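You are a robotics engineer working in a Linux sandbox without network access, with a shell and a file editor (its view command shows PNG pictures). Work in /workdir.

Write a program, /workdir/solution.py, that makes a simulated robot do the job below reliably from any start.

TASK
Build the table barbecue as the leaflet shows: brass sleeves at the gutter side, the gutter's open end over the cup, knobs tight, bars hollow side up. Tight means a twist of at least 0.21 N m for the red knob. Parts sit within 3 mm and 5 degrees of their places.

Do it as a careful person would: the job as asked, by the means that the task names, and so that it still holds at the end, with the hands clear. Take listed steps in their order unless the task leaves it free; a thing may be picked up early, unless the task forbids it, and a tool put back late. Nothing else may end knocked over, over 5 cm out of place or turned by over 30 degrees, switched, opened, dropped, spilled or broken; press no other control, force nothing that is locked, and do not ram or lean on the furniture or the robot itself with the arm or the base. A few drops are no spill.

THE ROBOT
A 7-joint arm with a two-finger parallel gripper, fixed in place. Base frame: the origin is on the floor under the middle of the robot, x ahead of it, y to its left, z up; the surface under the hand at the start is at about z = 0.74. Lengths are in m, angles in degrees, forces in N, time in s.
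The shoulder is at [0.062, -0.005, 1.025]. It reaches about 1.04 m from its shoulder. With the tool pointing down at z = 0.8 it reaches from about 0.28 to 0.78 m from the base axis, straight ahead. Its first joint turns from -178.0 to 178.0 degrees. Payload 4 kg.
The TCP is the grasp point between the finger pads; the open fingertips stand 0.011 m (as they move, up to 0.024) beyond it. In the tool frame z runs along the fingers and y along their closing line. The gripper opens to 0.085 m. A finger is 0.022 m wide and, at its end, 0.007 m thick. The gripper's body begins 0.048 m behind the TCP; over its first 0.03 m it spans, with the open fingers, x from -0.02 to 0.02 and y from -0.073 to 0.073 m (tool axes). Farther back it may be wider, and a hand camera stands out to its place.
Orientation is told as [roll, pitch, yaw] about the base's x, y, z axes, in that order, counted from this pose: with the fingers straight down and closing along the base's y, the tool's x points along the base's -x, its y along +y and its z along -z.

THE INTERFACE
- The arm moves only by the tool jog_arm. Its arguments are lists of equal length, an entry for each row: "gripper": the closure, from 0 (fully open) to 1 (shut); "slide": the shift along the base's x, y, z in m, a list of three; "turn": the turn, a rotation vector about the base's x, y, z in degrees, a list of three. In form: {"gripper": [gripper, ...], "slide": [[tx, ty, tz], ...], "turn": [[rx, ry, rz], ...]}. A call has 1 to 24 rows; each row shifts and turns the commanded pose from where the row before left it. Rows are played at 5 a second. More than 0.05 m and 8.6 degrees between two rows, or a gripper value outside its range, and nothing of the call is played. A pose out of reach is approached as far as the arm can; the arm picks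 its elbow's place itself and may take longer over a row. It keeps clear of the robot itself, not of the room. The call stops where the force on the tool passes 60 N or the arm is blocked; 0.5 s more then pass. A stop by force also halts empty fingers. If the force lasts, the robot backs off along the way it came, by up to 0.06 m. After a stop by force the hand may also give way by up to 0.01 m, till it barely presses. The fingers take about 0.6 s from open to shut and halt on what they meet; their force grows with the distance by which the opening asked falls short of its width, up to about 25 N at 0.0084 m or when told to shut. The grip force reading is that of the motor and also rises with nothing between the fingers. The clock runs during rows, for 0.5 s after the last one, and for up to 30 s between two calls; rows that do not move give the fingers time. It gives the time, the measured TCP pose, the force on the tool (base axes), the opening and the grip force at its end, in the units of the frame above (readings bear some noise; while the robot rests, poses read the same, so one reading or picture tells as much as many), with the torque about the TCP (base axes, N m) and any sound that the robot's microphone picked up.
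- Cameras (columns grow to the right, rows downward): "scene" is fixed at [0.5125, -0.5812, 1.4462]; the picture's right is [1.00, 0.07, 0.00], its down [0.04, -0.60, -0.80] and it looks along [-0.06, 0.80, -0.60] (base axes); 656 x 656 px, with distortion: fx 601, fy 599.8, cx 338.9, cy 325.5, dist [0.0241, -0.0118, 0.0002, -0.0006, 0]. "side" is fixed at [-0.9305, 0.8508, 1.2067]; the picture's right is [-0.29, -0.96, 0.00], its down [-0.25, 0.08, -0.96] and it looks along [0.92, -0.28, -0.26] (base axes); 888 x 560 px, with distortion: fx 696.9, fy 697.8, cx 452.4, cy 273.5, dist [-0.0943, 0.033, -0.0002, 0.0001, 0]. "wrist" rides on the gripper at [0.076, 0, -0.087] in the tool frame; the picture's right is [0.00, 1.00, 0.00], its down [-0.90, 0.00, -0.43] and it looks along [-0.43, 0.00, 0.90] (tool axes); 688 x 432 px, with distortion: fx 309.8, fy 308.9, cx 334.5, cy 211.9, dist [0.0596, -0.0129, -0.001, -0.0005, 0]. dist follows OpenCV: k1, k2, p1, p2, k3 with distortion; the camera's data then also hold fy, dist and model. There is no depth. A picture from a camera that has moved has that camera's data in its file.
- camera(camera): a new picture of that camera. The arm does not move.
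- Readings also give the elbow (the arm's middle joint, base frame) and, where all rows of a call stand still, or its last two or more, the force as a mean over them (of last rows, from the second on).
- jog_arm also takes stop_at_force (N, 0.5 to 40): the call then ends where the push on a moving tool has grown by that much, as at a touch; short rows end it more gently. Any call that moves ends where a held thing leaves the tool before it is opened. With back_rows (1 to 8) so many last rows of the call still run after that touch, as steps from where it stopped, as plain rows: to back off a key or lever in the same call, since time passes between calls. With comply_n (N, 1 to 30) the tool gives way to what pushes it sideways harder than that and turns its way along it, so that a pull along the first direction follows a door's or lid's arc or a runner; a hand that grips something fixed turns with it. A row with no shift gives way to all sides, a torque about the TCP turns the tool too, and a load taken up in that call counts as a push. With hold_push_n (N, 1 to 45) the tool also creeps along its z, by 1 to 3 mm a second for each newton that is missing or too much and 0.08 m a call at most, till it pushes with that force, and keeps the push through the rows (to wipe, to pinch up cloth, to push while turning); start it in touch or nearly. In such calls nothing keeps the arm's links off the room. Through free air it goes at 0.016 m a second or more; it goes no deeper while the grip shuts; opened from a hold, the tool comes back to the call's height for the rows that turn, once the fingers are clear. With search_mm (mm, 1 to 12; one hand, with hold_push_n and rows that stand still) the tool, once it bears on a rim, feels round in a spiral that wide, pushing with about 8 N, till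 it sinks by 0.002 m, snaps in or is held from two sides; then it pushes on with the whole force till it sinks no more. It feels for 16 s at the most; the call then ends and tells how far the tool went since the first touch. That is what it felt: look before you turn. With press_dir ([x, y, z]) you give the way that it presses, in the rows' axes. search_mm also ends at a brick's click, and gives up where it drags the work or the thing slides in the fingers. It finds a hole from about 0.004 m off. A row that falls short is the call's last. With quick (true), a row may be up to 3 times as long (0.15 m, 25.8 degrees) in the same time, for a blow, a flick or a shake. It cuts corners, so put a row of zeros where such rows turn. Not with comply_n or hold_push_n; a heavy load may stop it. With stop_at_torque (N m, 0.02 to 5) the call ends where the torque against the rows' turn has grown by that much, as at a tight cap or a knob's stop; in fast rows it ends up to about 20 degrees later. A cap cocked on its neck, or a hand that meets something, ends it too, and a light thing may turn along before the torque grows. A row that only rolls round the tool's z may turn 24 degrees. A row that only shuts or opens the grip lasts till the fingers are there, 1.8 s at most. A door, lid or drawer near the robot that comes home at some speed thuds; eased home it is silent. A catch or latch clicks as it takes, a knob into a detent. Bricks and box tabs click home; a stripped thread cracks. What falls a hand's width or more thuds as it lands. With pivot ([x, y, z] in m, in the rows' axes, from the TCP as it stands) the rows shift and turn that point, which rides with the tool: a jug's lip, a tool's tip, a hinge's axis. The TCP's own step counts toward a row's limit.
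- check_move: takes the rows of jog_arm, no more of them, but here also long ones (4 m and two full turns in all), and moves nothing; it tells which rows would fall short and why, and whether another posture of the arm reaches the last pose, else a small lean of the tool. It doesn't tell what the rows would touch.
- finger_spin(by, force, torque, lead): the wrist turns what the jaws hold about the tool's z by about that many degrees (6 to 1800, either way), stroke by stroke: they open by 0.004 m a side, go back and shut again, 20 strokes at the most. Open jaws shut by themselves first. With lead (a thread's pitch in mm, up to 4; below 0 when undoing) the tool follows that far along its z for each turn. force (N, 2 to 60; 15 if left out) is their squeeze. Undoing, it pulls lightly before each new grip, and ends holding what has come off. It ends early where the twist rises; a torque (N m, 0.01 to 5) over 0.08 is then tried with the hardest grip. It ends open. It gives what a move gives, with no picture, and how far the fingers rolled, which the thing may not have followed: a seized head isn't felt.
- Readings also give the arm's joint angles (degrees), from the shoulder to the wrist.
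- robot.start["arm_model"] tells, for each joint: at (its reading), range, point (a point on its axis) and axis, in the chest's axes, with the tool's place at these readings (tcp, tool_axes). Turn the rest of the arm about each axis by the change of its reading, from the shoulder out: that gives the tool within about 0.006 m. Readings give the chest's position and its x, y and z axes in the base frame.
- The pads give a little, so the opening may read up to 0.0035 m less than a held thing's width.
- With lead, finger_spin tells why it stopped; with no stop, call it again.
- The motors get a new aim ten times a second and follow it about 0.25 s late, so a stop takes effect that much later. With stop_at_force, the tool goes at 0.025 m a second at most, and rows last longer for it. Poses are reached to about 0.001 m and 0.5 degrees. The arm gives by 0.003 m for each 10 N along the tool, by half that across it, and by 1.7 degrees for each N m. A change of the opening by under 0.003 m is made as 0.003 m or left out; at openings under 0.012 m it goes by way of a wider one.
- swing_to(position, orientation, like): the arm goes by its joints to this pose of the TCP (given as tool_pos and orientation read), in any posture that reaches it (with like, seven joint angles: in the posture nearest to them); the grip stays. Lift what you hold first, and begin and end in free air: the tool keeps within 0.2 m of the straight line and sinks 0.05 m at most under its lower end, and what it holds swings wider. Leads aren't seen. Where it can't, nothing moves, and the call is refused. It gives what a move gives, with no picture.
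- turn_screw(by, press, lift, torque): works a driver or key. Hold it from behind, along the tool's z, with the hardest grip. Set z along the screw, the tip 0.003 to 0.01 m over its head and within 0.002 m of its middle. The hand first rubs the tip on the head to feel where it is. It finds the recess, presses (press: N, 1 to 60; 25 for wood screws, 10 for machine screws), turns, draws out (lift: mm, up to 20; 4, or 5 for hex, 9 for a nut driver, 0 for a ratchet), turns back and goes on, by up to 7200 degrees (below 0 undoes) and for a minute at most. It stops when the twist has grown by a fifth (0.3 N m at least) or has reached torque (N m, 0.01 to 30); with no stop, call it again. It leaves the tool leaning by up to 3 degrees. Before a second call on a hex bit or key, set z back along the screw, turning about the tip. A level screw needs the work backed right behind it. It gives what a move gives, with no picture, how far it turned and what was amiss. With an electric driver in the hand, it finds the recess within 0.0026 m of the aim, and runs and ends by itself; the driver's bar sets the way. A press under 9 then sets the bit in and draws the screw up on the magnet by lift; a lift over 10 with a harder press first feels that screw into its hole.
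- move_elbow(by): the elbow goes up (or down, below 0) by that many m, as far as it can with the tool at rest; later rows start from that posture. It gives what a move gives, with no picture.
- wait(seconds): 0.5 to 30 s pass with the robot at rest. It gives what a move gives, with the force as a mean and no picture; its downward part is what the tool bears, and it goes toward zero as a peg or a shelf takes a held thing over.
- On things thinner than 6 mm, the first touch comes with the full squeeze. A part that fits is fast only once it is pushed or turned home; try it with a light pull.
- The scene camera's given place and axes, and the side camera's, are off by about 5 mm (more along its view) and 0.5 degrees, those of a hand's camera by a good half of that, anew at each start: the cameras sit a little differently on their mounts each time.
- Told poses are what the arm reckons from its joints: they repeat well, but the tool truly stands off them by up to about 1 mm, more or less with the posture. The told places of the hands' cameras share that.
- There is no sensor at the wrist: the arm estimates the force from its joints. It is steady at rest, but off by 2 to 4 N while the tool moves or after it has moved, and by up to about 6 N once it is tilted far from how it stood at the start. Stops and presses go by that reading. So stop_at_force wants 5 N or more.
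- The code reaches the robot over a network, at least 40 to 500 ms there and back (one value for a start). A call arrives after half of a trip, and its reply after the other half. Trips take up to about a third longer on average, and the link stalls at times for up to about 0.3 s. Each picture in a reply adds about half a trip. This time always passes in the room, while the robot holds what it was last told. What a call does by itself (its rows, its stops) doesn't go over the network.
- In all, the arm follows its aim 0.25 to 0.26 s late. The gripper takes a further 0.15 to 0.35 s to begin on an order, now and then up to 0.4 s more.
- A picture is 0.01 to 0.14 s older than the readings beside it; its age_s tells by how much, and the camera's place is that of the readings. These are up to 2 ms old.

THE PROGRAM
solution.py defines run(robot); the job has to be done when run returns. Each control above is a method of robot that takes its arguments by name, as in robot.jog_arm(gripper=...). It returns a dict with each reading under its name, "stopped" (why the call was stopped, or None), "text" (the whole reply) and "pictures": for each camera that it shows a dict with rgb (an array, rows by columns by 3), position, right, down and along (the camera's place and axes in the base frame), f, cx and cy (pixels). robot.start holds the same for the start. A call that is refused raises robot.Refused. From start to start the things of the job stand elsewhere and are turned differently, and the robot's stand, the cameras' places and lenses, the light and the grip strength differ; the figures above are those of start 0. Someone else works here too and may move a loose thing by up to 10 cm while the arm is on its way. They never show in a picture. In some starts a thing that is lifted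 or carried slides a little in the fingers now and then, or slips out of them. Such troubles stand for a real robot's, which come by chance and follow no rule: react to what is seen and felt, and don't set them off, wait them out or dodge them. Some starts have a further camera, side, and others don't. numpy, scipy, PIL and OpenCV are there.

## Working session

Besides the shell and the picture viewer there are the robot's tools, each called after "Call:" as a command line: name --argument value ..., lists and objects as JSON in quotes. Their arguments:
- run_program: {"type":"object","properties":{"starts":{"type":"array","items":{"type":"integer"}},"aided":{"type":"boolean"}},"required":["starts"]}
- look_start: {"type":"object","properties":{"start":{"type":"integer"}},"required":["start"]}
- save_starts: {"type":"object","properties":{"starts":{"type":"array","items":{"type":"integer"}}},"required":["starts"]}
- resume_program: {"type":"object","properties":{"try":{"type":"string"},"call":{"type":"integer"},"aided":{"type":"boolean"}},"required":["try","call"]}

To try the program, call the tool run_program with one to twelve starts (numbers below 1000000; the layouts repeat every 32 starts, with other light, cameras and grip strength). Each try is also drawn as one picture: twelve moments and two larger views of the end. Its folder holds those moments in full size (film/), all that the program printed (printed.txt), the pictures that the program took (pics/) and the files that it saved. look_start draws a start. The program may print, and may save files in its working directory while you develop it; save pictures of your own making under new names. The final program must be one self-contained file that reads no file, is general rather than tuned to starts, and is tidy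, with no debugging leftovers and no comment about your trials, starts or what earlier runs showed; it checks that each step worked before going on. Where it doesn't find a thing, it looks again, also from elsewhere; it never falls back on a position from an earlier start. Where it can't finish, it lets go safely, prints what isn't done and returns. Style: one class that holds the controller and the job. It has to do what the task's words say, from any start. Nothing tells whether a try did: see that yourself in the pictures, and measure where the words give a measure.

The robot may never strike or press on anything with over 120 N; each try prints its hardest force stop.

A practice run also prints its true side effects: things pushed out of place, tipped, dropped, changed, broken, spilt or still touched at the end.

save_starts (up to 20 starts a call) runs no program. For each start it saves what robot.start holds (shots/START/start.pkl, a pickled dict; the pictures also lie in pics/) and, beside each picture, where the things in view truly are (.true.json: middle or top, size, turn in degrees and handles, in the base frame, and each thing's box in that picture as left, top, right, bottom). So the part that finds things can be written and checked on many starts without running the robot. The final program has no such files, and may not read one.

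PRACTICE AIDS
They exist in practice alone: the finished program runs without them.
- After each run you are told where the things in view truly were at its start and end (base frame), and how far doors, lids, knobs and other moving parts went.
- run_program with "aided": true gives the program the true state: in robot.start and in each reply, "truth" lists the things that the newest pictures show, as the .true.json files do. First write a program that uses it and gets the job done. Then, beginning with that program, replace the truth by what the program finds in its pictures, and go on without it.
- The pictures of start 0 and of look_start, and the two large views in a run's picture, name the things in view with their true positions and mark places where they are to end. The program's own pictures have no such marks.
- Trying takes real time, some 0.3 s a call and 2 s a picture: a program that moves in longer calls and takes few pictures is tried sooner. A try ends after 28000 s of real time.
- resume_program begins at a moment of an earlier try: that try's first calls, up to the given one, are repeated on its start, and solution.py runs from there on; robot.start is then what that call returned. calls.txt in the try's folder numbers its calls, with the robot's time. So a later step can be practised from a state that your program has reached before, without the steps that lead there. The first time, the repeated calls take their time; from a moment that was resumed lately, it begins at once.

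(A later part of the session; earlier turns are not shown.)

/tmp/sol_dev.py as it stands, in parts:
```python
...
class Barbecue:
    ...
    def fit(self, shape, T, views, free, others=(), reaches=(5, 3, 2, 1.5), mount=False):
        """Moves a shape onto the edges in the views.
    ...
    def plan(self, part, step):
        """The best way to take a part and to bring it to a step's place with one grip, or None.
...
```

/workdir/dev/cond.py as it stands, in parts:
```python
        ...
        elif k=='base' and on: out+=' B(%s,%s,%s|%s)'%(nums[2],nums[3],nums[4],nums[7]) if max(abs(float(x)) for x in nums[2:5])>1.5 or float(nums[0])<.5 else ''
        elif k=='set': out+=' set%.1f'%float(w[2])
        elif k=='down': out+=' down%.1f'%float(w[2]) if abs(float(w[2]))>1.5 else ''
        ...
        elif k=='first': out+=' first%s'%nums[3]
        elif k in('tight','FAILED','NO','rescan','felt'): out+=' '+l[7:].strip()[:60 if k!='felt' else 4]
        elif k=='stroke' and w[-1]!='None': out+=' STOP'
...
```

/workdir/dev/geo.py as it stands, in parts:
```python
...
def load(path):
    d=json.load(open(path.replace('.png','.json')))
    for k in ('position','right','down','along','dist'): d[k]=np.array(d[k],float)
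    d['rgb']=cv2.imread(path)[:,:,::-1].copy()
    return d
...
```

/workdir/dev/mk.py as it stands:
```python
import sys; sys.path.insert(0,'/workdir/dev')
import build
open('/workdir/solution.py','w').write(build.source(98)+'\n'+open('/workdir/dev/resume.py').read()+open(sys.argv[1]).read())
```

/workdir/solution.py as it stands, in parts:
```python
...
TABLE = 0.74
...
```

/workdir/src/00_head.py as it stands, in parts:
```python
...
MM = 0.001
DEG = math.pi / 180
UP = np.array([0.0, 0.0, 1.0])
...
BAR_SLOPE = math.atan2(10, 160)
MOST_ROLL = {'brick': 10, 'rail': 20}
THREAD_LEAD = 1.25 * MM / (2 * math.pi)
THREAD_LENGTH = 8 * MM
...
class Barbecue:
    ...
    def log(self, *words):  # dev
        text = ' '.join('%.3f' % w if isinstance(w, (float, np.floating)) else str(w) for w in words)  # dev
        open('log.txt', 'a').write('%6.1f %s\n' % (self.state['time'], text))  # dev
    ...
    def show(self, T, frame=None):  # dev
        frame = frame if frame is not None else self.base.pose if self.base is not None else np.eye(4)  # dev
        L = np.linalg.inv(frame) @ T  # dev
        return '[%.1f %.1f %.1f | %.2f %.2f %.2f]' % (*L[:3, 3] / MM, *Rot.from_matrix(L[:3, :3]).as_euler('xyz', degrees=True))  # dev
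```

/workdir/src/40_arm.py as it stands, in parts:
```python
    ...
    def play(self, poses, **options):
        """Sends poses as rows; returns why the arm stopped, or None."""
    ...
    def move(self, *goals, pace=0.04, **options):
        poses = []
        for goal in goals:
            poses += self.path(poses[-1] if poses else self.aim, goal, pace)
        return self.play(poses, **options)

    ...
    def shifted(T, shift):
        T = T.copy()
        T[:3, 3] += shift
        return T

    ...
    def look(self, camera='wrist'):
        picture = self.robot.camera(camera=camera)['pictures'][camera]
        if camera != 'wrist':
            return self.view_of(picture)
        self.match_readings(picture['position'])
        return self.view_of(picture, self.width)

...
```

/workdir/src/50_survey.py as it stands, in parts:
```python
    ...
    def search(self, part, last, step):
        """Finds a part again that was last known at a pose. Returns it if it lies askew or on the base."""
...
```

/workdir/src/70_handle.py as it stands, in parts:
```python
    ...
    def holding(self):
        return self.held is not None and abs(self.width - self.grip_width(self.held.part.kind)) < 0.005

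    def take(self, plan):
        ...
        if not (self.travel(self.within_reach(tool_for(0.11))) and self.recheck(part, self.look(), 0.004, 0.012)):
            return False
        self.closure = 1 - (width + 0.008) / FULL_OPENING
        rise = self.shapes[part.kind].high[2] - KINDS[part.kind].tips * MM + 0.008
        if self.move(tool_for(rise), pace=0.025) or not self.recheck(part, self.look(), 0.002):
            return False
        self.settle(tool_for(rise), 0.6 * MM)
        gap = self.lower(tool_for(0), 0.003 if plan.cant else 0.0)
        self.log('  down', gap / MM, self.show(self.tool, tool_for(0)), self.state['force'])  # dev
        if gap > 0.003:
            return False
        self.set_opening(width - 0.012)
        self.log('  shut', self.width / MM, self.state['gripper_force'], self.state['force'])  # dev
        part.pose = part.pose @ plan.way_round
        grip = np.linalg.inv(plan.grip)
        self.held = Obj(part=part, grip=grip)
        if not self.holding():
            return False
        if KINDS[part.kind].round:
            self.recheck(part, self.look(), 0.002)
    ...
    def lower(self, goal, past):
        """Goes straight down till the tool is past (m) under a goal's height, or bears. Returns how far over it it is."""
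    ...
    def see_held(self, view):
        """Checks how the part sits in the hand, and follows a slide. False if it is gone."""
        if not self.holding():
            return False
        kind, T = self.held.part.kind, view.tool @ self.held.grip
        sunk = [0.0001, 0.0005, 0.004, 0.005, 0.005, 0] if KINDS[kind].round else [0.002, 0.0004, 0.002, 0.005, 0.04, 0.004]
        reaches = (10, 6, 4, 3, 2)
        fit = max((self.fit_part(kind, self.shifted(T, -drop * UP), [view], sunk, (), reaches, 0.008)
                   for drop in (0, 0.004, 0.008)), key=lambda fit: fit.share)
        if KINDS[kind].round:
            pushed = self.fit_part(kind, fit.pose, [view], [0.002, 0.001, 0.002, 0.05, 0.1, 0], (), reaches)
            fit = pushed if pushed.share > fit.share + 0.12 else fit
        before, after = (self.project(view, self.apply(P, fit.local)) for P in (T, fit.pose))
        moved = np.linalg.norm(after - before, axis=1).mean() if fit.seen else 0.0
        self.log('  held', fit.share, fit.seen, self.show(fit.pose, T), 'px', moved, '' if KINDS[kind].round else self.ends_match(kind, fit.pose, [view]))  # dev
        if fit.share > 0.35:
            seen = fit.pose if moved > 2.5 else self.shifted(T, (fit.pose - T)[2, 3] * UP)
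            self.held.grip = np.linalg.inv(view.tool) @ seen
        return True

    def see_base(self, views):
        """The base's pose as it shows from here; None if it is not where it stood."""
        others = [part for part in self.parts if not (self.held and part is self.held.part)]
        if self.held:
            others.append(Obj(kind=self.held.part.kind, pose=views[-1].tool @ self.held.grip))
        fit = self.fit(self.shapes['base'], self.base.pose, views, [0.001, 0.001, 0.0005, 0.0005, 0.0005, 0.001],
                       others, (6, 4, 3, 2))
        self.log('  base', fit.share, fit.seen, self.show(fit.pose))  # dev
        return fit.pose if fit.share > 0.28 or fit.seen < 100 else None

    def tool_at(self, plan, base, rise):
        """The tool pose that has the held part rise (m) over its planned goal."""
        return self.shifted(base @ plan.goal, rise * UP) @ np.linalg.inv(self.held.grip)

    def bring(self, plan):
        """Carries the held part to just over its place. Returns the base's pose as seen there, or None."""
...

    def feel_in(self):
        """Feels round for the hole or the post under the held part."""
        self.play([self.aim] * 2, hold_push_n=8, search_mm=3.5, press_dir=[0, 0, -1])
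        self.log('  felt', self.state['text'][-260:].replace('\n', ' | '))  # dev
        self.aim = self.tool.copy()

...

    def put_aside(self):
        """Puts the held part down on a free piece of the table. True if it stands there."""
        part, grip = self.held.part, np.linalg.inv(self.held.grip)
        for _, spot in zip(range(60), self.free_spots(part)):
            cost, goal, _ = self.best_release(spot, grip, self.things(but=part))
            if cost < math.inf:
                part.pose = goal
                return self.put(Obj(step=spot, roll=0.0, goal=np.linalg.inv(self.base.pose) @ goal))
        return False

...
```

```bash
cd /workdir && awk '$1>=1473 && $1<=1560' runs/018_start17/log.txt | cut -c1-330; echo; awk '$1>=204 && $1<=321' runs/018_start17/log.txt | cut -c1-250; echo; awk '$1>=485 && $1<=605' runs/018_start17/log.txt | cut -c1-250
```

```text
1473.0   base 0.754 1076 [-0.3 -0.2 -0.7 | -0.00 -0.00 0.03]
1473.0   placed 0.679 144 [0.9 0.4 -0.2 | -0.05 0.08 -0.00] 
1473.0 DONE 12 True [ 34.  44. -30.  62.  21.  78.  77.]
1473.0 STEP knob [135.0 -80.0 88.0 | 0.00 0.00 157.65] pitch 25 roll 0 cost 0.648 from [216.2 26.1 0.0 | -0.00 0.00 0.45]
1479.0   recheck 0.905 74 [1.7 -0.6 -0.0 | -0.00 -0.00 0.00] 0.000
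1481.5   recheck 0.784 72 [-0.4 0.6 0.0 | -0.00 -0.00 -0.00] 0.000
1488.0   down -0.494 [-0.6 0.2 0.2 | 0.20 0.00 -0.22] [-0.9, 0.7, -0.5]
1489.3   shut 26.100 35.800 [-0.6, 0.7, -1.1]
1489.3   recheck 0.843 70 [1.9 -0.6 0.0 | 0.00 -0.00 -0.00] 0.000
1491.3   lifted None 26.100 [0.8, 0.2, -3.8] [0.19, -0.11, -0.01]
1494.7   held 0.796 61 [-0.6 -1.0 2.6 | -0.95 2.25 -0.02] px 2.261 
1494.7   base 0.811 594 [0.0 -0.5 -0.9 | -0.01 0.01 0.00]
1499.5   held 0.833 60 [-0.6 -1.0 0.6 | -1.35 3.02 -0.03] px 1.878 
1499.5   base 0.738 540 [-0.1 -0.9 -0.8 | -0.01 0.01 0.01]
1503.8   over [0.0 -0.4 13.5 | -0.01 -0.30 0.03] [-0.4, 1.7, -1.7]
1506.8   set 3.254 [0.3 0.3 11.3 | 0.08 -0.30 0.07] [0.1, 0.6, 0.3] stopped in row 2: the force on the tool changed by as much as was asked; the commanded pose now lies on the row's line, as far along as the tool got
1506.8   held 0.787 61 [-0.7 -0.9 -0.3 | -0.95 3.12 0.01] px 2.014 
1524.7   felt  -0.0291, 1.2351] | joints allow a turn about the tool's z of: [300.0, -100.0] | the tool went since the first touch: [-0.0001, -0.0001, -0.0009] | chest position: [0.0002, 0.0003, 1.0247] | chest axes: [[1.0, 0.0, -0.0002], [0.0, 1.0, -0.0001], [0.0002, 0.0001, 1.0]]
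1525.8   set 2.286 [0.3 0.3 10.4 | -0.55 -0.50 0.27] [9.5, 5.7, 9.8] None
1529.0   held 0.817 60 [-0.7 -0.8 0.5 | -0.24 2.57 0.01] px 1.986 
1529.0   base 0.535 581 [0.4 0.1 -2.1 | -0.01 0.01 -0.07]
1533.2   held 0.776 58 [-0.6 -0.9 0.5 | -0.96 2.82 0.01] px 1.865 
1533.2   base 0.539 546 [-0.2 0.6 0.3 | 0.00 0.00 -0.07]
1537.7   over [-0.2 0.7 14.4 | -0.09 -0.10 -0.04] [1.2, 0.6, -1.7]
1539.1   set 5.886 [-0.3 0.6 13.9 | -0.09 -0.10 -0.04] [-0.9, 0.3, -1.3] stopped in row 3: the force on the tool changed by as much as was asked; the commanded pose now lies on the row's line, as far along as the tool got
1539.1   held 0.820 58 [-0.7 -1.0 -0.0 | -1.02 3.05 -0.03] px 2.032 
1550.2   felt  the first touch: [-0.0047, -0.0022, -0.0039] | chest position: [0.0, 0.0002, 1.0247] | chest axes: [[1.0, 0.0, 0.0], [0.0, 1.0, 0.0], [0.0, 0.0, 1.0]] | stopped in row 2: it sank and bears again, or is held from two sides; the commanded pose is now the measured one
1551.3   set 1.964 [-0.4 5.6 9.9 | 0.00 0.20 -0.10] [-1.7, 1.4, 5.0] None
1556.7   first stroke 180.000 [-0.4 -5.3 10.5 | -0.00 -0.10 -22.81] [-5.0, -3.9, 11.3] None

 204.8 NOTE follow 0.793 [-0.8 0.1 -0.0 | -0.00 0.00 0.03]
 204.8 NOTE askew ['0.41/1601', '0.36/1548', '0.34/1511']
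 204.8     gutter 0.374 0.655 1556 [-50.5 -141.3 -0.0 | -0.00 -0.00 178.31]
 204.8     gutter 0.180 0.147 1676 [-52.2 -161.7 -0.0 | -0.00 0.00 167.55]
 204.8     gutter 0.175 0.233 1530 [-50.8 -122.2 -0.0 | -0.00 -0.00 10.00]
 204.8     gutter 0.130 0.097 1587 [-58.4 -179.2 0.0 | 0.00 -0.00 158.02]
 204.8     gutter 0.122 0.195 863 [-55.7 -101.6 0.0 | -0.00 -0.00 20.44]
 204.8    gutter way [np.float64(7.6), np.float64(40.6)]
 204.8     knob 0.732 0.678 441 [-112.0 -251.7 0.0 | 0.00 -0.00 -0.00]
 204.8     knob 0.668 0.707 451 [10.4 -268.5 0.0 | 0.00 0.00 -0.00]
 204.8     knob 0.638 0.745 430 [66.6 -260.8 0.0 | 0.00 0.00 0.00]
 204.8     brass sleeve 0.527 0.861 347 [-50.5 -268.4 -0.0 | 0.00 0.00 -0.00]
 204.8     brass sleeve 0.472 0.920 335 [-170.2 -260.2 0.0 | 0.00 0.00 0.00]
 204.8 rescan {}
 204.8 STEP gutter [0.0 -116.0 50.0 | 0.00 0.00 0.00] pitch 10 roll 0 cost 1.400 from [-49.6 -140.8 -0.0 | 0.00 -0.00 -1.43]
 225.9   recheck 0.811 526 [0.3 -0.2 -0.0 | 0.00 0.00 0.35] 10.912
 228.0   recheck 0.817 371 [0.2 0.6 -0.0 | -0.00 0.00 -0.03] 0.000
 233.6   down -0.158 [0.2 0.1 0.2 | -0.07 -0.10 -0.14] [0.0, 1.3, 0.0]
 234.9   shut 26.100 40.000 [1.0, -0.6, -0.6]
 236.7   lifted None 26.100 [1.5, 4.2, -16.9] [-0.28, 0.1, 0.12]
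 239.4   held 0.797 316 [-0.1 0.6 -0.3 | 0.25 -1.37 0.16] px 1.865 0.000
 239.4   base 0.699 457 [0.2 0.4 -0.2 | 0.00 0.00 -0.03]
 244.4   held 0.790 314 [-0.0 0.6 0.3 | 0.13 -1.18 0.16] px 1.737 0.000
 244.4   base 0.688 434 [-0.4 1.0 -1.4 | -0.01 0.01 -0.16]
 248.8   over [0.1 0.0 9.3 | -0.19 -0.11 -0.37] [-0.8, 0.4, -1.7]
 252.1   set 1.800 [0.2 -0.1 1.8 | -0.29 0.29 -0.15] [-2.0, -1.0, 1.8] stopped in row 2: the force on the tool changed by as much as was asked; the commanded pose now lies on the row's line, as far along as the tool got
 252.1   held 0.802 320 [-0.0 0.6 -0.0 | 0.36 -0.30 0.22] px 1.298 0.000
 253.8   set 1.637 [0.2 0.8 1.6 | 0.01 0.29 -0.20] [-2.7, -2.1, 7.1] None
 258.4   base 0.754 1030 [-1.4 0.7 -0.3 | 0.01 0.03 -0.19]
 258.4   placed 0.846 507 [-0.7 0.7 1.3 | -1.25 -0.18 0.03] 6.628
 258.4    gutter way [np.float64(6.6), np.float64(7.1)]
 270.1 NOTE follow 0.724 [-1.3 1.6 -0.0 | -0.00 0.00 -0.45]
 270.1   base 0.750 3126 [0.0 0.1 -0.1 | -0.01 0.02 -0.00]
 270.1   placed 0.788 1592 [2.5 -0.4 -1.6 | -2.25 0.16 0.31] 54.799
 270.1    gutter way [np.float64(55.3), np.float64(26.2)]
 270.1 NOTE misfit 1.003
 270.1 NOTE truth []
 270.1 STEP gutter [0.0 -116.0 50.0 | 0.00 0.00 -0.00] pitch 20 roll 0 cost 0.398 from [2.5 -116.3 48.3 | -2.25 0.18 0.31]
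 276.1   recheck 0.815 539 [-0.0 -0.4 0.0 | -0.00 -0.00 -0.08] 9.639
 278.2   recheck 0.690 382 [0.2 0.5 0.0 | 0.00 0.00 -0.07] 0.000
 284.8   down 0.630 [0.1 -0.2 -0.6 | -0.20 0.10 -0.29] [0.6, -1.6, 0.7]
 286.2   shut 26.100 40.900 [0.7, -2.0, 1.3]
 288.5   lifted None 26.100 [0.4, -0.3, -0.4] [-0.07, 0.04, -0.04]
 290.3   held 0.795 308 [0.2 -0.7 3.7 | -0.41 -0.27 -0.19] px 3.839 0.000
 290.3   base 0.793 397 [0.5 -0.7 -1.3 | -0.01 0.00 0.02]
 295.5   held 0.733 308 [0.1 -0.0 0.2 | -0.36 0.24 0.02] px 0.419 0.000
 295.5   base 0.812 404 [0.8 -0.4 -1.4 | -0.01 0.00 0.02]
 299.9   over [0.1 0.4 10.3 | -0.03 -0.27 -0.18] [-0.7, -0.9, -0.7]
 303.3   set 2.779 [0.3 0.2 2.8 | -0.03 -0.37 -0.18] [-1.9, 0.7, 1.9] stopped in row 2: the force on the tool changed by as much as was asked; the commanded pose now lies on the row's line, as far along as the tool got
 303.3   held 0.762 308 [0.0 -0.0 -0.0 | -0.25 0.66 0.05] px 0.515 0.000
 305.3   set 2.768 [0.3 0.3 2.8 | -0.03 -0.37 -0.18] [-1.8, 0.5, 1.5] stopped in row 2: the force on the tool changed by as much as was asked; the commanded pose now lies on the row's line, as far along as the tool got
 309.6   base 0.712 1240 [0.0 -0.3 0.4 | -0.01 0.01 0.04]
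 309.6   placed 0.827 539 [0.7 -0.2 1.8 | -0.89 -0.30 -0.26] 12.222
 309.6    gutter way [np.float64(11.9), np.float64(-1.3)]

 485.4   base 0.854 794 [1.5 -0.8 -0.2 | 0.01 0.01 0.05]
 485.4   placed 0.767 73 [-0.4 0.3 0.1 | 0.17 0.08 0.00] 
 485.4 DONE 7 True [ 30.  57.  12.  41. -12.  63.   8.]
 485.4 STEP rail [0.0 80.0 82.9 | 6.00 0.00 -0.00] pitch 15 roll 6 cost 3.337 from [398.2 -131.3 0.0 | -0.00 0.00 88.19]
 490.8   recheck 0.903 392 [-0.4 -0.3 0.0 | 0.00 0.00 0.04] 73.692
 493.4   recheck 0.855 248 [0.2 -0.3 -0.0 | 0.00 -0.00 0.01] 0.000
 499.9   down 0.067 [-0.2 0.3 -0.1 | 0.09 -0.50 0.04] [-0.9, 1.3, -0.6]
 501.3   shut 18.000 41.200 [0.1, -0.1, -0.9]
 502.8   lifted None 18.000 [0.0, -0.6, -2.4] [0.04, -0.1, 0.0]
 511.1   held 0.894 201 [-0.3 -0.6 -0.2 | 0.03 -0.35 -0.09] px 1.739 49.283
 511.1   base 0.797 579 [0.5 0.4 0.9 | -0.01 0.01 0.04]
 515.1   held 0.904 201 [-0.3 -0.6 0.0 | 0.00 -0.38 -0.06] px 1.772 50.430
 515.1   base 0.794 575 [-0.2 -0.6 0.3 | -0.01 0.01 0.04]
 519.6   over [-0.1 3.0 29.7 | -0.39 -0.09 -0.04] [0.5, 0.3, -1.5]
 521.8   set 0.892 [0.6 1.6 10.1 | -0.20 -0.09 0.01] [2.1, 0.2, 1.3] None
 526.3   base 0.754 997 [0.4 -0.3 -0.1 | -0.00 0.00 0.06]
 526.3   placed 0.723 481 [-0.1 -0.2 -0.0 | 1.14 0.08 -0.06] 51.696
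 526.3 DONE 8 True [ 49.  63.  35.  21. -17.  91. -82.]
 526.3 STEP rail [253.4 -274.6 0.0 | 0.00 0.00 0.45] pitch 10 roll 0 cost 2.787 from [504.8 -130.9 0.0 | 0.00 -0.00 117.53]
 534.5   recheck 0.854 461 [-0.4 0.2 0.0 | 0.00 0.00 -0.00] 82.215
 536.8   recheck 0.813 319 [0.2 -0.1 0.0 | -0.00 0.00 0.05] 0.000
 543.6   down -2.503 [-0.1 -0.7 2.4 | 0.32 -0.25 -0.07] [-1.4, 0.5, 0.7]
 544.9   shut 18.000 41.000 [0.1, 0.8, 1.4]
 546.5   lifted None 18.000 [0.4, 0.7, -3.6] [-0.12, -0.08, -0.04]
 551.3   held 0.382 246 [-0.3 1.1 1.7 | -0.19 -0.28 0.38] px 3.212 9.092
 556.2   held 0.474 245 [0.1 0.2 0.5 | -0.02 -0.62 0.26] px 0.586 9.600
 560.6   over [0.4 0.6 6.3 | -0.18 -0.12 0.01] [-1.4, -1.4, -1.8]
 563.6   set 2.495 [0.9 0.7 2.5 | -0.17 -0.32 0.01] [-0.8, 0.0, 0.5] stopped in row 2: the force on the tool changed by as much as was asked; the commanded pose now lies on the row's line, as far along as the tool got
 568.1 STEP rail [0.0 -80.0 72.0 | 0.00 0.00 -0.00] pitch 10 roll 0 cost 0.269 from [253.4 -274.6 0.0 | 0.00 0.00 0.45]
 570.1   recheck 0.881 365 [-0.1 -2.9 0.0 | 0.00 0.00 -0.04] 66.521
 572.3   recheck 0.871 244 [-0.1 -0.0 0.0 | -0.00 0.00 -0.02] 0.000
 578.8   down -0.674 [0.5 -0.2 0.8 | -0.20 -0.30 0.00] [-0.6, -0.4, -0.1]
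 580.2   shut 18.000 40.700 [-0.6, -0.3, 0.3]
 581.7   lifted None 18.000 [1.2, -0.5, -1.9] [0.08, 0.16, -0.02]
 587.4   held 0.860 193 [0.6 -0.6 0.4 | 0.14 -0.44 0.03] px 2.041 37.919
 587.4   base 0.607 426 [-0.1 0.3 -0.6 | -0.01 0.00 -0.01]
 592.4   held 0.854 193 [0.6 -0.6 0.0 | 0.11 -0.45 0.00] px 2.234 43.009
 592.4   base 0.618 415 [-0.1 -0.1 -0.2 | -0.00 -0.00 -0.00]
 597.0   over [-0.4 -0.7 29.7 | -0.19 0.10 -0.04] [0.3, -1.0, -2.4]
 599.9   set 0.581 [0.2 0.3 0.6 | -0.09 0.20 -0.02] [-2.4, -0.9, 4.8] None
 605.0   base 0.631 909 [-0.3 0.1 -0.4 | -0.00 0.01 -0.03]
 605.0   placed 0.899 357 [0.5 -0.0 0.8 | -0.04 0.13 0.04] 70.098
 605.0 DONE 9 True [ 65.  51.  57.  67. -32.  78. -61.]
 605.0 STEP knob [-135.0 80.0 98.0 | 0.00 0.00 152.42] pitch 20 roll 0 cost 0.917 from [69.9 -261.8 0.0 | 0.00 0.00 0.45]
```

```bash
cd /workdir && cat > /tmp/st.py <<'E'
import glob,re
for d in sorted(glob.glob('/workdir/runs/01[678]_*')):
    try: L=open(d+'/log.txt').read().split('\n')
    except: continue
    cur=None
    for i,l in enumerate(L):
        w=l.split()
        if len(w)<2: continue
        if w[1]=='STEP':
            if cur and cur.startswith(('knob',)): print(d[-11:],cur)
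            m=re.search(r'STEP (.*?) \[.*pitch (\d+)',l); cur='%s p%s'%(m[1][:5],m[2]); shut=False
        elif cur and w[1]=='shut': shut=True; cur+=' w'+w[2][:4]
        elif cur and w[1]=='recheck' and shut: n=re.findall(r'-?\d+\.?\d*',l[7:]); cur+=' rc(%s,%s)'%(n[2],n[3])
        elif cur and w[1]=='held': n=re.findall(r'-?\d+\.?\d*',l[7:]); cur+=' h(%s,%s,%s|%.0f)'%(n[2],n[3],n[4],float(n[6]))
        elif cur and w[1]=='set': cur+=' set%.1f'%float(w[2])
        elif cur and w[1]=='first': n=re.findall(r'-?\d+\.?\d*',l[7:]); cur+=' F%s f(%s,%s,%s)'%(n[3],n[7],n[8],n[9])
        elif cur and w[1]=='base' and 'F' not in cur: n=re.findall(r'-?\d+\.?\d*',l[7:]); cur+=' bz%s'%n[4]
E
python /tmp/st.py | cut -c1-230; grep -n "search_mm" runs/018_start17/calls.txt | cut -c1-500; ls runs/018_start17 | head -30
```

```text
016_start27 knob p10 w27.1 rc(-0.3,-0.3) h(-0.0,-0.3,-0.1|-0) h(-1.4,-0.0,-2.1|-0) bz0.0 h(-1.6,-0.1,-2.7|-0) bz0.8 set-1.2 F5.8 f(-4.4,-1.2,6.0)
016_start27 knob p20 w26.0 rc(0.1,-1.4) h(-0.6,-0.7,-1.4|-0) h(-0.2,-0.3,-0.3|0) bz0.2 h(0.1,-0.4,0.8|0) bz0.6 set-1.3 F6.1 f(-3.2,3.1,5.4)
016_start27 knob p10 w27.6 rc(-0.6,-1.0) h(-0.0,-0.6,-0.8|-0) h(0.1,-0.6,-0.6|-0) bz-0.5 h(-0.7,-0.5,-2.0|-0) bz-0.5 set-0.1 F7.4 f(-3.5,3.4,2.0)
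016_start27 knob p10 w28.1 rc(-0.3,-0.2) h(-0.2,-0.4,-0.1|0) h(-0.6,-0.5,-0.7|-0) bz1.3 h(-0.5,-0.4,-0.6|-0) bz1.0 set-1.5 F5.7 f(-0.5,6.3,3.5)
/016_start4 knob p10 w28.0 rc(-0.4,-0.9) h(0.1,-0.5,-0.9|-0) h(-0.6,-0.2,-1.8|-0) bz-0.5 h(-0.8,-0.2,-2.5|-0) bz-0.2 set2.8 h(-0.9,-0.2,-2.5|-0) set0.1 F7.3 f(-2.8,-0.6,3.8)
/016_start4 knob p10 w27.5 rc(-0.7,-0.8) h(0.1,-0.5,0.0|-0) h(-0.5,-0.5,-0.7|-0) bz-0.2 h(-0.3,-0.5,-0.3|-0) bz-0.2 set1.3 F6.4 f(-1.0,1.8,6.6)
/016_start4 knob p10 w25.9 rc(-0.6,0.0) h(0.1,-0.6,-0.3|0) h(-0.2,-0.6,-0.6|-0) bz-1.0 h(-0.2,-0.6,-0.9|-0) bz-1.0 set0.1 F7.4 f(-2.2,-1.0,-1.2)
/016_start4 knob p10 w28.0 rc(-0.1,-0.6) h(0.2,-0.6,-0.1|0) h(-0.4,-0.5,-1.2|-0) bz-0.4 h(-0.5,-0.5,-1.4|-0) bz0.7 set-0.8 F6.6 f(0.8,2.5,2.6)
/016_start6 knob p10 w27.5 rc(-0.5,0.7) h(0.8,-0.1,-0.1|-0) h(0.2,-0.0,-0.8|-0) bz-0.5 h(0.4,0.1,-0.6|-0) bz-0.5 set3.5 h(0.4,0.0,-0.7|-0) set-0.5 F7.0 f(-3.6,0.4,2.7)
/016_start6 knob p10 w26.0 rc(0.3,-0.1) h(0.0,-0.1,0.1|-0) h(-0.2,-0.1,-0.3|-0) bz-0.9 h(0.2,-0.0,0.5|-0) bz0.2 set1.3 F6.6 f(-1.6,-2.5,7.2)
/016_start6 knob p10 w27.5 rc(-0.3,0.6) h(0.2,-0.3,-0.0|-0) h(0.4,-0.1,0.2|-0) bz-0.1 h(0.1,-0.0,-0.4|-0) bz-0.2 set-0.4 F7.2 f(3.9,-1.8,-0.1)
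/016_start6 knob p10 w26.9 rc(0.0,-0.3) h(-0.1,-0.1,-0.4|-0) h(0.5,-0.1,0.9|0) bz-0.3 h(0.4,-0.1,0.7|-0) bz-0.4 set-0.4 F7.5 f(-0.5,0.2,-2.3)
/016_start8 knob p30 w28.1 rc(-0.1,-1.1) h(0.2,-0.6,0.1|-0) h(-0.2,-0.0,-0.8|-0) bz0.1 h(-0.1,-0.0,0.4|-0) bz0.1 set-0.7 F7.1 f(1.2,4.5,1.3)
/016_start8 knob p30 w28.1 rc(0.5,-0.7) h(-0.3,-0.1,-2.4|-0) h(0.1,0.1,-3.0|-0) bz-0.7 h(0.2,0.2,-2.7|-0) bz0.2 set-0.6 F6.9 f(-2.4,2.0,3.5)
/016_start8 knob p10 w28.1 rc(-0.0,0.1) h(0.2,-0.2,0.2|-0) h(-0.3,-0.1,-0.3|-0) bz0.2 h(-0.1,-0.1,-0.2|-0) bz0.1 set-0.8 F6.6 f(-0.3,3.3,3.3)
/016_start8 knob p10 w27.3 rc(-0.2,-1.1) h(0.4,-0.1,0.8|-0) h(0.4,-0.1,1.0|-0) bz0.7 h(-0.1,0.0,-0.0|-0) bz0.7 set-1.7 F5.8 f(-0.1,5.1,-1.8)
018_start17 knob p20 w27.3 rc(-0.1,-0.6) h(0.2,-0.6,0.1|0) bz-0.2 h(0.2,-0.5,0.3|0) bz-0.2 set1.4 F7.5 f(-3.4,-3.8,6.3)
018_start17 knob p25 w26.7 rc(-0.5,0.3) h(0.2,-0.5,0.7|0) bz-2.2 h(-1.5,-0.9,-0.4|5) bz-2.2 set1.1 F7.2 f(-4.4,-2.3,6.6)
018_start17 knob p10 w27.6 rc(-0.0,-1.1) h(0.1,-0.4,0.5|0) bz-1.3 h(-0.0,-0.7,-0.6|-0) bz-1.2 set0.2 F6.9 f(-1.4,-3.2,0.4)
018_start17 knob p25 w26.1 rc(1.9,-0.6) h(-0.6,-1.0,2.6|2) bz-0.9 h(-0.6,-1.0,0.6|3) bz-0.8 set3.3 h(-0.7,-0.9,-0.3|3) set2.3 h(-0.7,-0.8,0.5|3) bz-2.1 h(-0.6,-0.9,0.5|3) bz0.3 set5.9 h(-0.7,-1.0,-0.0|3) set2.0 F10.5 f(-5.0,-3.9,1
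018_start22 knob p20 w26.0 rc(-0.2,0.2) h(0.0,-0.0,-0.8|0) bz0.2 h(0.0,-0.1,0.6|0) bz0.3 set1.3 F6.9 f(-2.4,-1.3,3.6)
018_start22 knob p25 w26.0 rc(0.1,-0.4) h(-0.0,-0.0,1.5|-0) bz-2.0 h(-0.0,-0.0,0.1|-0) bz-0.4 set1.5 F8.5 f(0.2,1.2,5.2)
018_start22 knob p10 w28.0 rc(-0.2,-0.0) h(0.0,-0.1,0.1|-0) bz-0.5 h(-0.0,0.0,-0.5|0) bz-0.5 set-0.3 F6.7 f(-1.1,-0.7,1.4)
018_start22 knob p10 w27.7 rc(-0.4,-0.3) h(0.0,-0.1,0.2|-0) bz-0.7 h(0.0,-0.1,-0.0|-0) bz-0.3 set0.2 F6.6 f(-3.0,-1.1,6.6)
/018_start7 knob p30 w27.5 rc(0.1,0.7) h(-0.1,-0.2,2.0|-0) bz0.1 h(-0.0,-0.2,0.6|-0) bz0.1 set1.9 h(0.0,-0.2,-0.4|-0) set0.1 F7.8 f(1.4,-0.9,11.9)
/018_start7 knob p30 w27.5 rc(-0.8,-0.4) h(0.0,-0.0,0.1|0) bz-0.8 h(0.1,-0.0,0.2|-0) bz-0.3 set0.6 F7.8 f(-3.0,-0.3,4.8)
/018_start7 knob p10 w27.5 rc(-0.4,-0.7) h(-0.0,-0.0,0.5|-0) bz-0.4 h(0.0,0.0,-0.0|-0) bz-0.5 set0.4 F7.3 f(-2.0,-2.4,3.6)
/018_start7 knob p10 w26.9 rc(-0.1,-0.3) h(0.1,-0.2,0.7|0) bz-0.0 h(0.1,-0.2,0.1|0) bz0.0 set0.1 F7.4 f(-3.4,-2.4,8.0)
calls.txt
end.json
film
film.png
log.txt
pics
printed.txt
solution.py
state0.pkl
state1.pkl
state10.pkl
state11.pkl
state12.pkl
state13.pkl
state14.pkl
state15.pkl
state16.pkl
state17.pkl
state18.pkl
state19.pkl
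state2.pkl
state3.pkl
state4.pkl
state5.pkl
state6.pkl
state7.pkl
state8.pkl
state9.pkl
```

```bash
cd /workdir && python - <<'E'
import json,numpy as np,glob
for f in sorted(glob.glob('runs/*/end.json')):
    j=json.load(open(f)); B=np.linalg.inv(np.array(j['base']))
    if len(j['truth'])<5: continue
    for t in j['truth']:
        if t['name'] in('fat gutter','fat cup'):
            p=(B@np.r_[t['centre'],1])[:3]*1000
            if abs(p[1]+118)<10: print(f[5:17],t['name'],p.round(1),{k:v for k,v in t.items() if k not in('name','centre','box')})
E
cat start0/pics/000_scene.json | head -c 600; ls start0 start0/pics
```

```text
018_start17/ fat cup [ 129.9 -121.5   26. ] {'size': [0.035, 0.035, 0.034], 'yaw': 180.0, 'tilt': 0, 'foot_top_z': [0.749, 0.783]}
018_start17/ fat gutter [  -1.8 -115.2   60. ] {'size': [0.25, 0.026, 0.02], 'yaw': -46.0, 'tilt': 0, 'foot_top_z': [0.79, 0.81]}
018_start22/ fat cup [ 132.3 -119.    26. ] {'size': [0.035, 0.035, 0.034], 'yaw': 108.0, 'tilt': 0, 'foot_top_z': [0.749, 0.783]}
018_start22/ fat gutter [   1.5 -114.7   60. ] {'size': [0.25, 0.026, 0.02], 'yaw': -45.0, 'tilt': 0, 'foot_top_z': [0.79, 0.81]}
018_start7/e fat cup [ 131.2 -118.9   26. ] {'size': [0.035, 0.035, 0.034], 'yaw': 30.0, 'tilt': 0, 'foot_top_z': [0.749, 0.783]}
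018_start7/e fat gutter [   1.1 -114.4   60. ] {'size': [0.25, 0.026, 0.02], 'yaw': -45.0, 'tilt': 0, 'foot_top_z': [0.79, 0.81]}
{"position": [0.5125, -0.5812, 1.4462], "right": [0.9973, 0.0731, 0.0], "down": [0.0439, -0.5991, -0.7994], "along": [-0.0584, 0.7973, -0.6007], "f": 601.0, "cx": 338.9, "cy": 325.5, "fy": 599.8, "dist": [0.0241, -0.0118, 0.0002, -0.0006, 0], "model": "radial", "age_s": 0.08}start0:
pics

start0/pics:
000_scene.json
000_scene.png
000_side.json
000_side.png
000_wrist.json
000_wrist.png
```

View /workdir/start0/pics/000_scene.png

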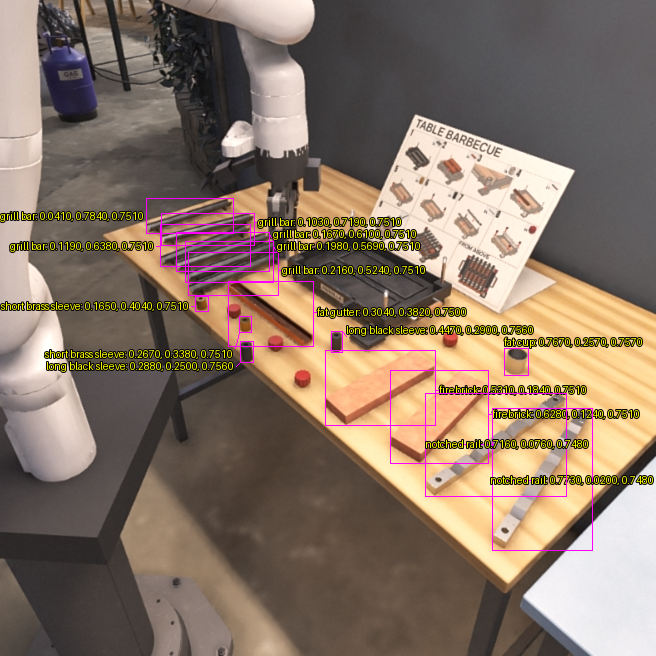

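```bash
cd /workdir && wc runs/018_start17/calls.txt; head -c 700 runs/018_start17/calls.txt; echo; grep -n -E "^ *[0-9]+.*15(0[3-7]|2[3-6]|3[7-9]|5[01])\.[0-9]" runs/018_start17/calls.txt | cut -c1-420 | head -30
```

```text
 1119  4476 22709 runs/018_start17/calls.txt
1 1.3 s jog_arm
2 2.2 s jog_arm
3 6.4 s swing_to
4 13.0 s jog_arm
5 13.2 s camera
6 17.0 s jog_arm
7 17.2 s camera
8 20.4 s jog_arm
9 20.7 s camera
10 23.7 s jog_arm
11 24.0 s camera
12 27.1 s jog_arm
13 27.3 s camera
14 36.2 s jog_arm
15 36.4 s camera
16 38.3 s jog_arm
17 38.5 s camera
18 40.4 s jog_arm
19 40.6 s camera
20 42.9 s jog_arm
21 43.1 s camera
22 45.6 s jog_arm
23 45.9 s camera
24 47.7 s jog_arm
25 47.9 s camera
26 49.6 s camera
27 71.3 s jog_arm
28 74.2 s jog_arm
29 74.4 s camera
30 76.2 s jog_arm
31 76.4 s camera
32 77.5 s jog_arm
33 78.5 s jog_arm
34 79.4 s jog_arm
35 80.3 s jog_arm
36 82.7 s jog_arm
37 84.0 s jog_arm
38 85.6 s jog_arm
39 92.1 s jog_arm
40 93.8 s jog_arm
41 94
828:828 1503.8 s jog_arm
829:829 1505.4 s jog_arm
830:830 1506.8 s jog_arm
831:831 1507.1 s camera
832:832 1524.7 s jog_arm
833:833 1525.8 s jog_arm
844:844 1537.7 s jog_arm
845:845 1539.1 s jog_arm
846:846 1539.3 s camera
847:847 1550.2 s jog_arm
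848:848 1551.3 s jog_arm
```

```bash
cd /workdir && cp -r src src_v18 && python - <<'E'
import re
p='src/70_handle.py'; s=open(p).read()
s=s.replace("self.shifted(T, (fit.pose - T)[2, 3] * UP)\n            self.held.grip","self.shifted(T, min((fit.pose - T)[2, 3], 0.0) * UP)\n            self.held.grip")
s=s.replace('''        self.log('  base', fit.share, fit.seen, self.show(fit.pose))  # dev
''','''        self.log('  base', fit.share, fit.seen, self.show(fit.pose))  # dev
        if self.held:  # dev
            a = self.fit(self.shapes['base'], self.base.pose, views, [0.001, 0.001, 0, 0, 0, 0.001], others, (6, 4, 3, 2))  # dev
            b = self.fit(self.shapes['base'], a.pose, views, [0.001, 0.001, 0.0005, 0.0005, 0.0005, 0.001], others, (2, 1.5))  # dev
            self.log('  variant', a.share, self.show(a.pose), b.share, self.show(b.pose))  # dev
''')
a=s.index("    def feel_in(self):"); b=s.index("    def put_aside(self):")
s=s[:a]+'''    def bear(self, **options):
        """Lets the held part sink till it bears; with search_mm it feels round for its post."""
        self.play([self.aim] * 3, hold_push_n=8, press_dir=[0, 0, -1], **options)
        self.log('  felt' if options else '  borne', self.state['force'], self.state['stopped'], [t for t in self.state['text'].split('\\n') if 'went' in t])  # dev
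        self.aim = self.tool.copy()

    def set_in(self, plan, base):
        """Sets the held part down from over its place. True if it went in."""
        step, rest, past = plan.step, 0.0, 0.0025
        if step.kind == 'knob' and step.listed:
            rest = THREAD_LENGTH
        elif step.kind == 'rail' and plan.roll > 5 * DEG:
            # A tipped rail would bind farther down the posts; let go here, it rights itself and slides down.
            tip = plan.roll
            rest, past = step.entry - ((9.3 * math.cos(tip) - 7.6) / math.sin(tip) + 9 * math.sin(tip)) * MM, 0.0

        def gap():
            self.log('  set', (self.tool - self.tool_at(plan, base, rest))[2, 3] / MM, self.show(self.tool @ self.held.grip, base @ plan.goal), self.state['force'], self.state['stopped'])  # dev
            return (self.tool - self.tool_at(plan, base, rest))[2, 3]

        self.lower(self.tool_at(plan, base, rest), past)
        if gap() < 0.0018 or not step.listed or not self.see_held(self.look()):
            return self.holding()
        self.bear()
        if step.kind in ON_POSTS and gap() > max(0.0018, step.entry - rest - 0.006):
            self.bear(search_mm=3.5)
        if gap() > 0.006:
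            self.lower(self.tool_at(plan, base, rest), past)
            if gap() > 0.0028:
                self.bear()
        return self.holding() and gap() < 0.0028

    def put(self, plan):
        """Brings the held part to its place and sets it in. True if it went in."""
        for _ in range(3):
            base = self.bring(plan)
            if base is None:
                return False
            if self.set_in(plan, base):
                return True
            if not self.holding():
                return False
            self.move(self.tool_at(plan, base, plan.step.entry + 0.012), pace=0.01)
        return False

'''+s[b:]
s=s.replace("fit.pose if fit.share > 0.28 or fit.seen < 100 else None","fit.pose if fit.share > 0.28 or fit.seen < 100 else None")
open(p,'w').write(s)
p='src/00_head.py'; s=open(p).read()
s=s.replace("MOST_ROLL =","ON_POSTS = ('brass sleeve', 'black sleeve', 'rail', 'knob')\nMOST_ROLL =")
open(p,'w').write(s)
E
grep -n "past\|tool_at" src/70_handle.py | head -30
```

```text
50:    def lower(self, goal, past):
51:        """Goes straight down till the tool is past (m) under a goal's height, or bears. Returns how far over it it is."""
54:            if height - goal[2, 3] < 0.5 * MM - past:
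56:            stop = self.move(self.shifted(self.aim, (goal[2, 3] - past - height) * UP), pace=0.003, stop_at_force=8)
95:    def tool_at(self, plan, base, rise):
102:        if not self.travel(self.within_reach(self.tool_at(plan, base, step.entry + 0.02))):
109:            if base is None or not self.settle(self.tool_at(plan, base, step.entry + rise), tolerance, stop_at_force=15):
123:        step, rest, past = plan.step, 0.0, 0.0025
129:            rest, past = step.entry - ((9.3 * math.cos(tip) - 7.6) / math.sin(tip) + 9 * math.sin(tip)) * MM, 0.0
132:            self.log('  set', (self.tool - self.tool_at(plan, base, rest))[2, 3] / MM, self.show(self.tool @ self.held.grip, base @ plan.goal), self.state['force'], self.state['stopped'])  # dev
133:            return (self.tool - self.tool_at(plan, base, rest))[2, 3]
135:        self.lower(self.tool_at(plan, base, rest), past)
142:            self.lower(self.tool_at(plan, base, rest), past)
157:            self.move(self.tool_at(plan, base, plan.step.entry + 0.012), pace=0.01)
```

```bash
cd /workdir && python - <<'E'
p='src/70_handle.py'; s=open(p).read()
s=s.replace('''self.state['force'])  # dev
        return base

''','''self.state['force'])  # dev
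        return self.shifted(base, (TABLE - base[2, 3]) * UP)

''')
open(p,'w').write(s)
p='dev/cond.py'; s=open(p).read()
s=s.replace("elif k=='set': out+=' set%.1f'%float(w[2])","elif k=='set': out+='' if out.endswith(' set%.1f'%float(w[2])) else ' set%.1f'%float(w[2])")
s=s.replace("'rescan','felt'): out+=' '+l[7:].strip()[:60 if k!='felt' else 4]","'rescan','felt','borne'): out+=' '+l[7:].strip()[:60 if k not in('felt','borne') else 4]")
open(p,'w').write(s)
E
sed -n 98,116p src/70_handle.py; python dev/mk.py dev/x9.py && python -m py_compile solution.py
```

```text
    def bring(self, plan):
        """Carries the held part to just over its place. Returns the base's pose as seen there, or None."""
        step, base = plan.step, self.base.pose
        if not self.travel(self.within_reach(self.tool_at(plan, base, step.entry + 0.02))):
            return None
        for rise, tolerance in ((0.008, 1.0), (0.004, 0.3 * MM)):
            view = self.look()
            if not self.see_held(view):
                return None
            base = self.see_base([view]) if step.listed else base
            if base is None or not self.settle(self.tool_at(plan, base, step.entry + rise), tolerance, stop_at_force=15):
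                self.log('NOTE bring', self.state['stopped'])  # dev
                return None
        self.log('  over', self.show(self.tool @ self.held.grip, base @ plan.goal), self.state['force'])  # dev
        return self.shifted(base, (TABLE - base[2, 3]) * UP)

    def bear(self, **options):
        """Lets the held part sink till it bears; with search_mm it feels round for its post."""
```

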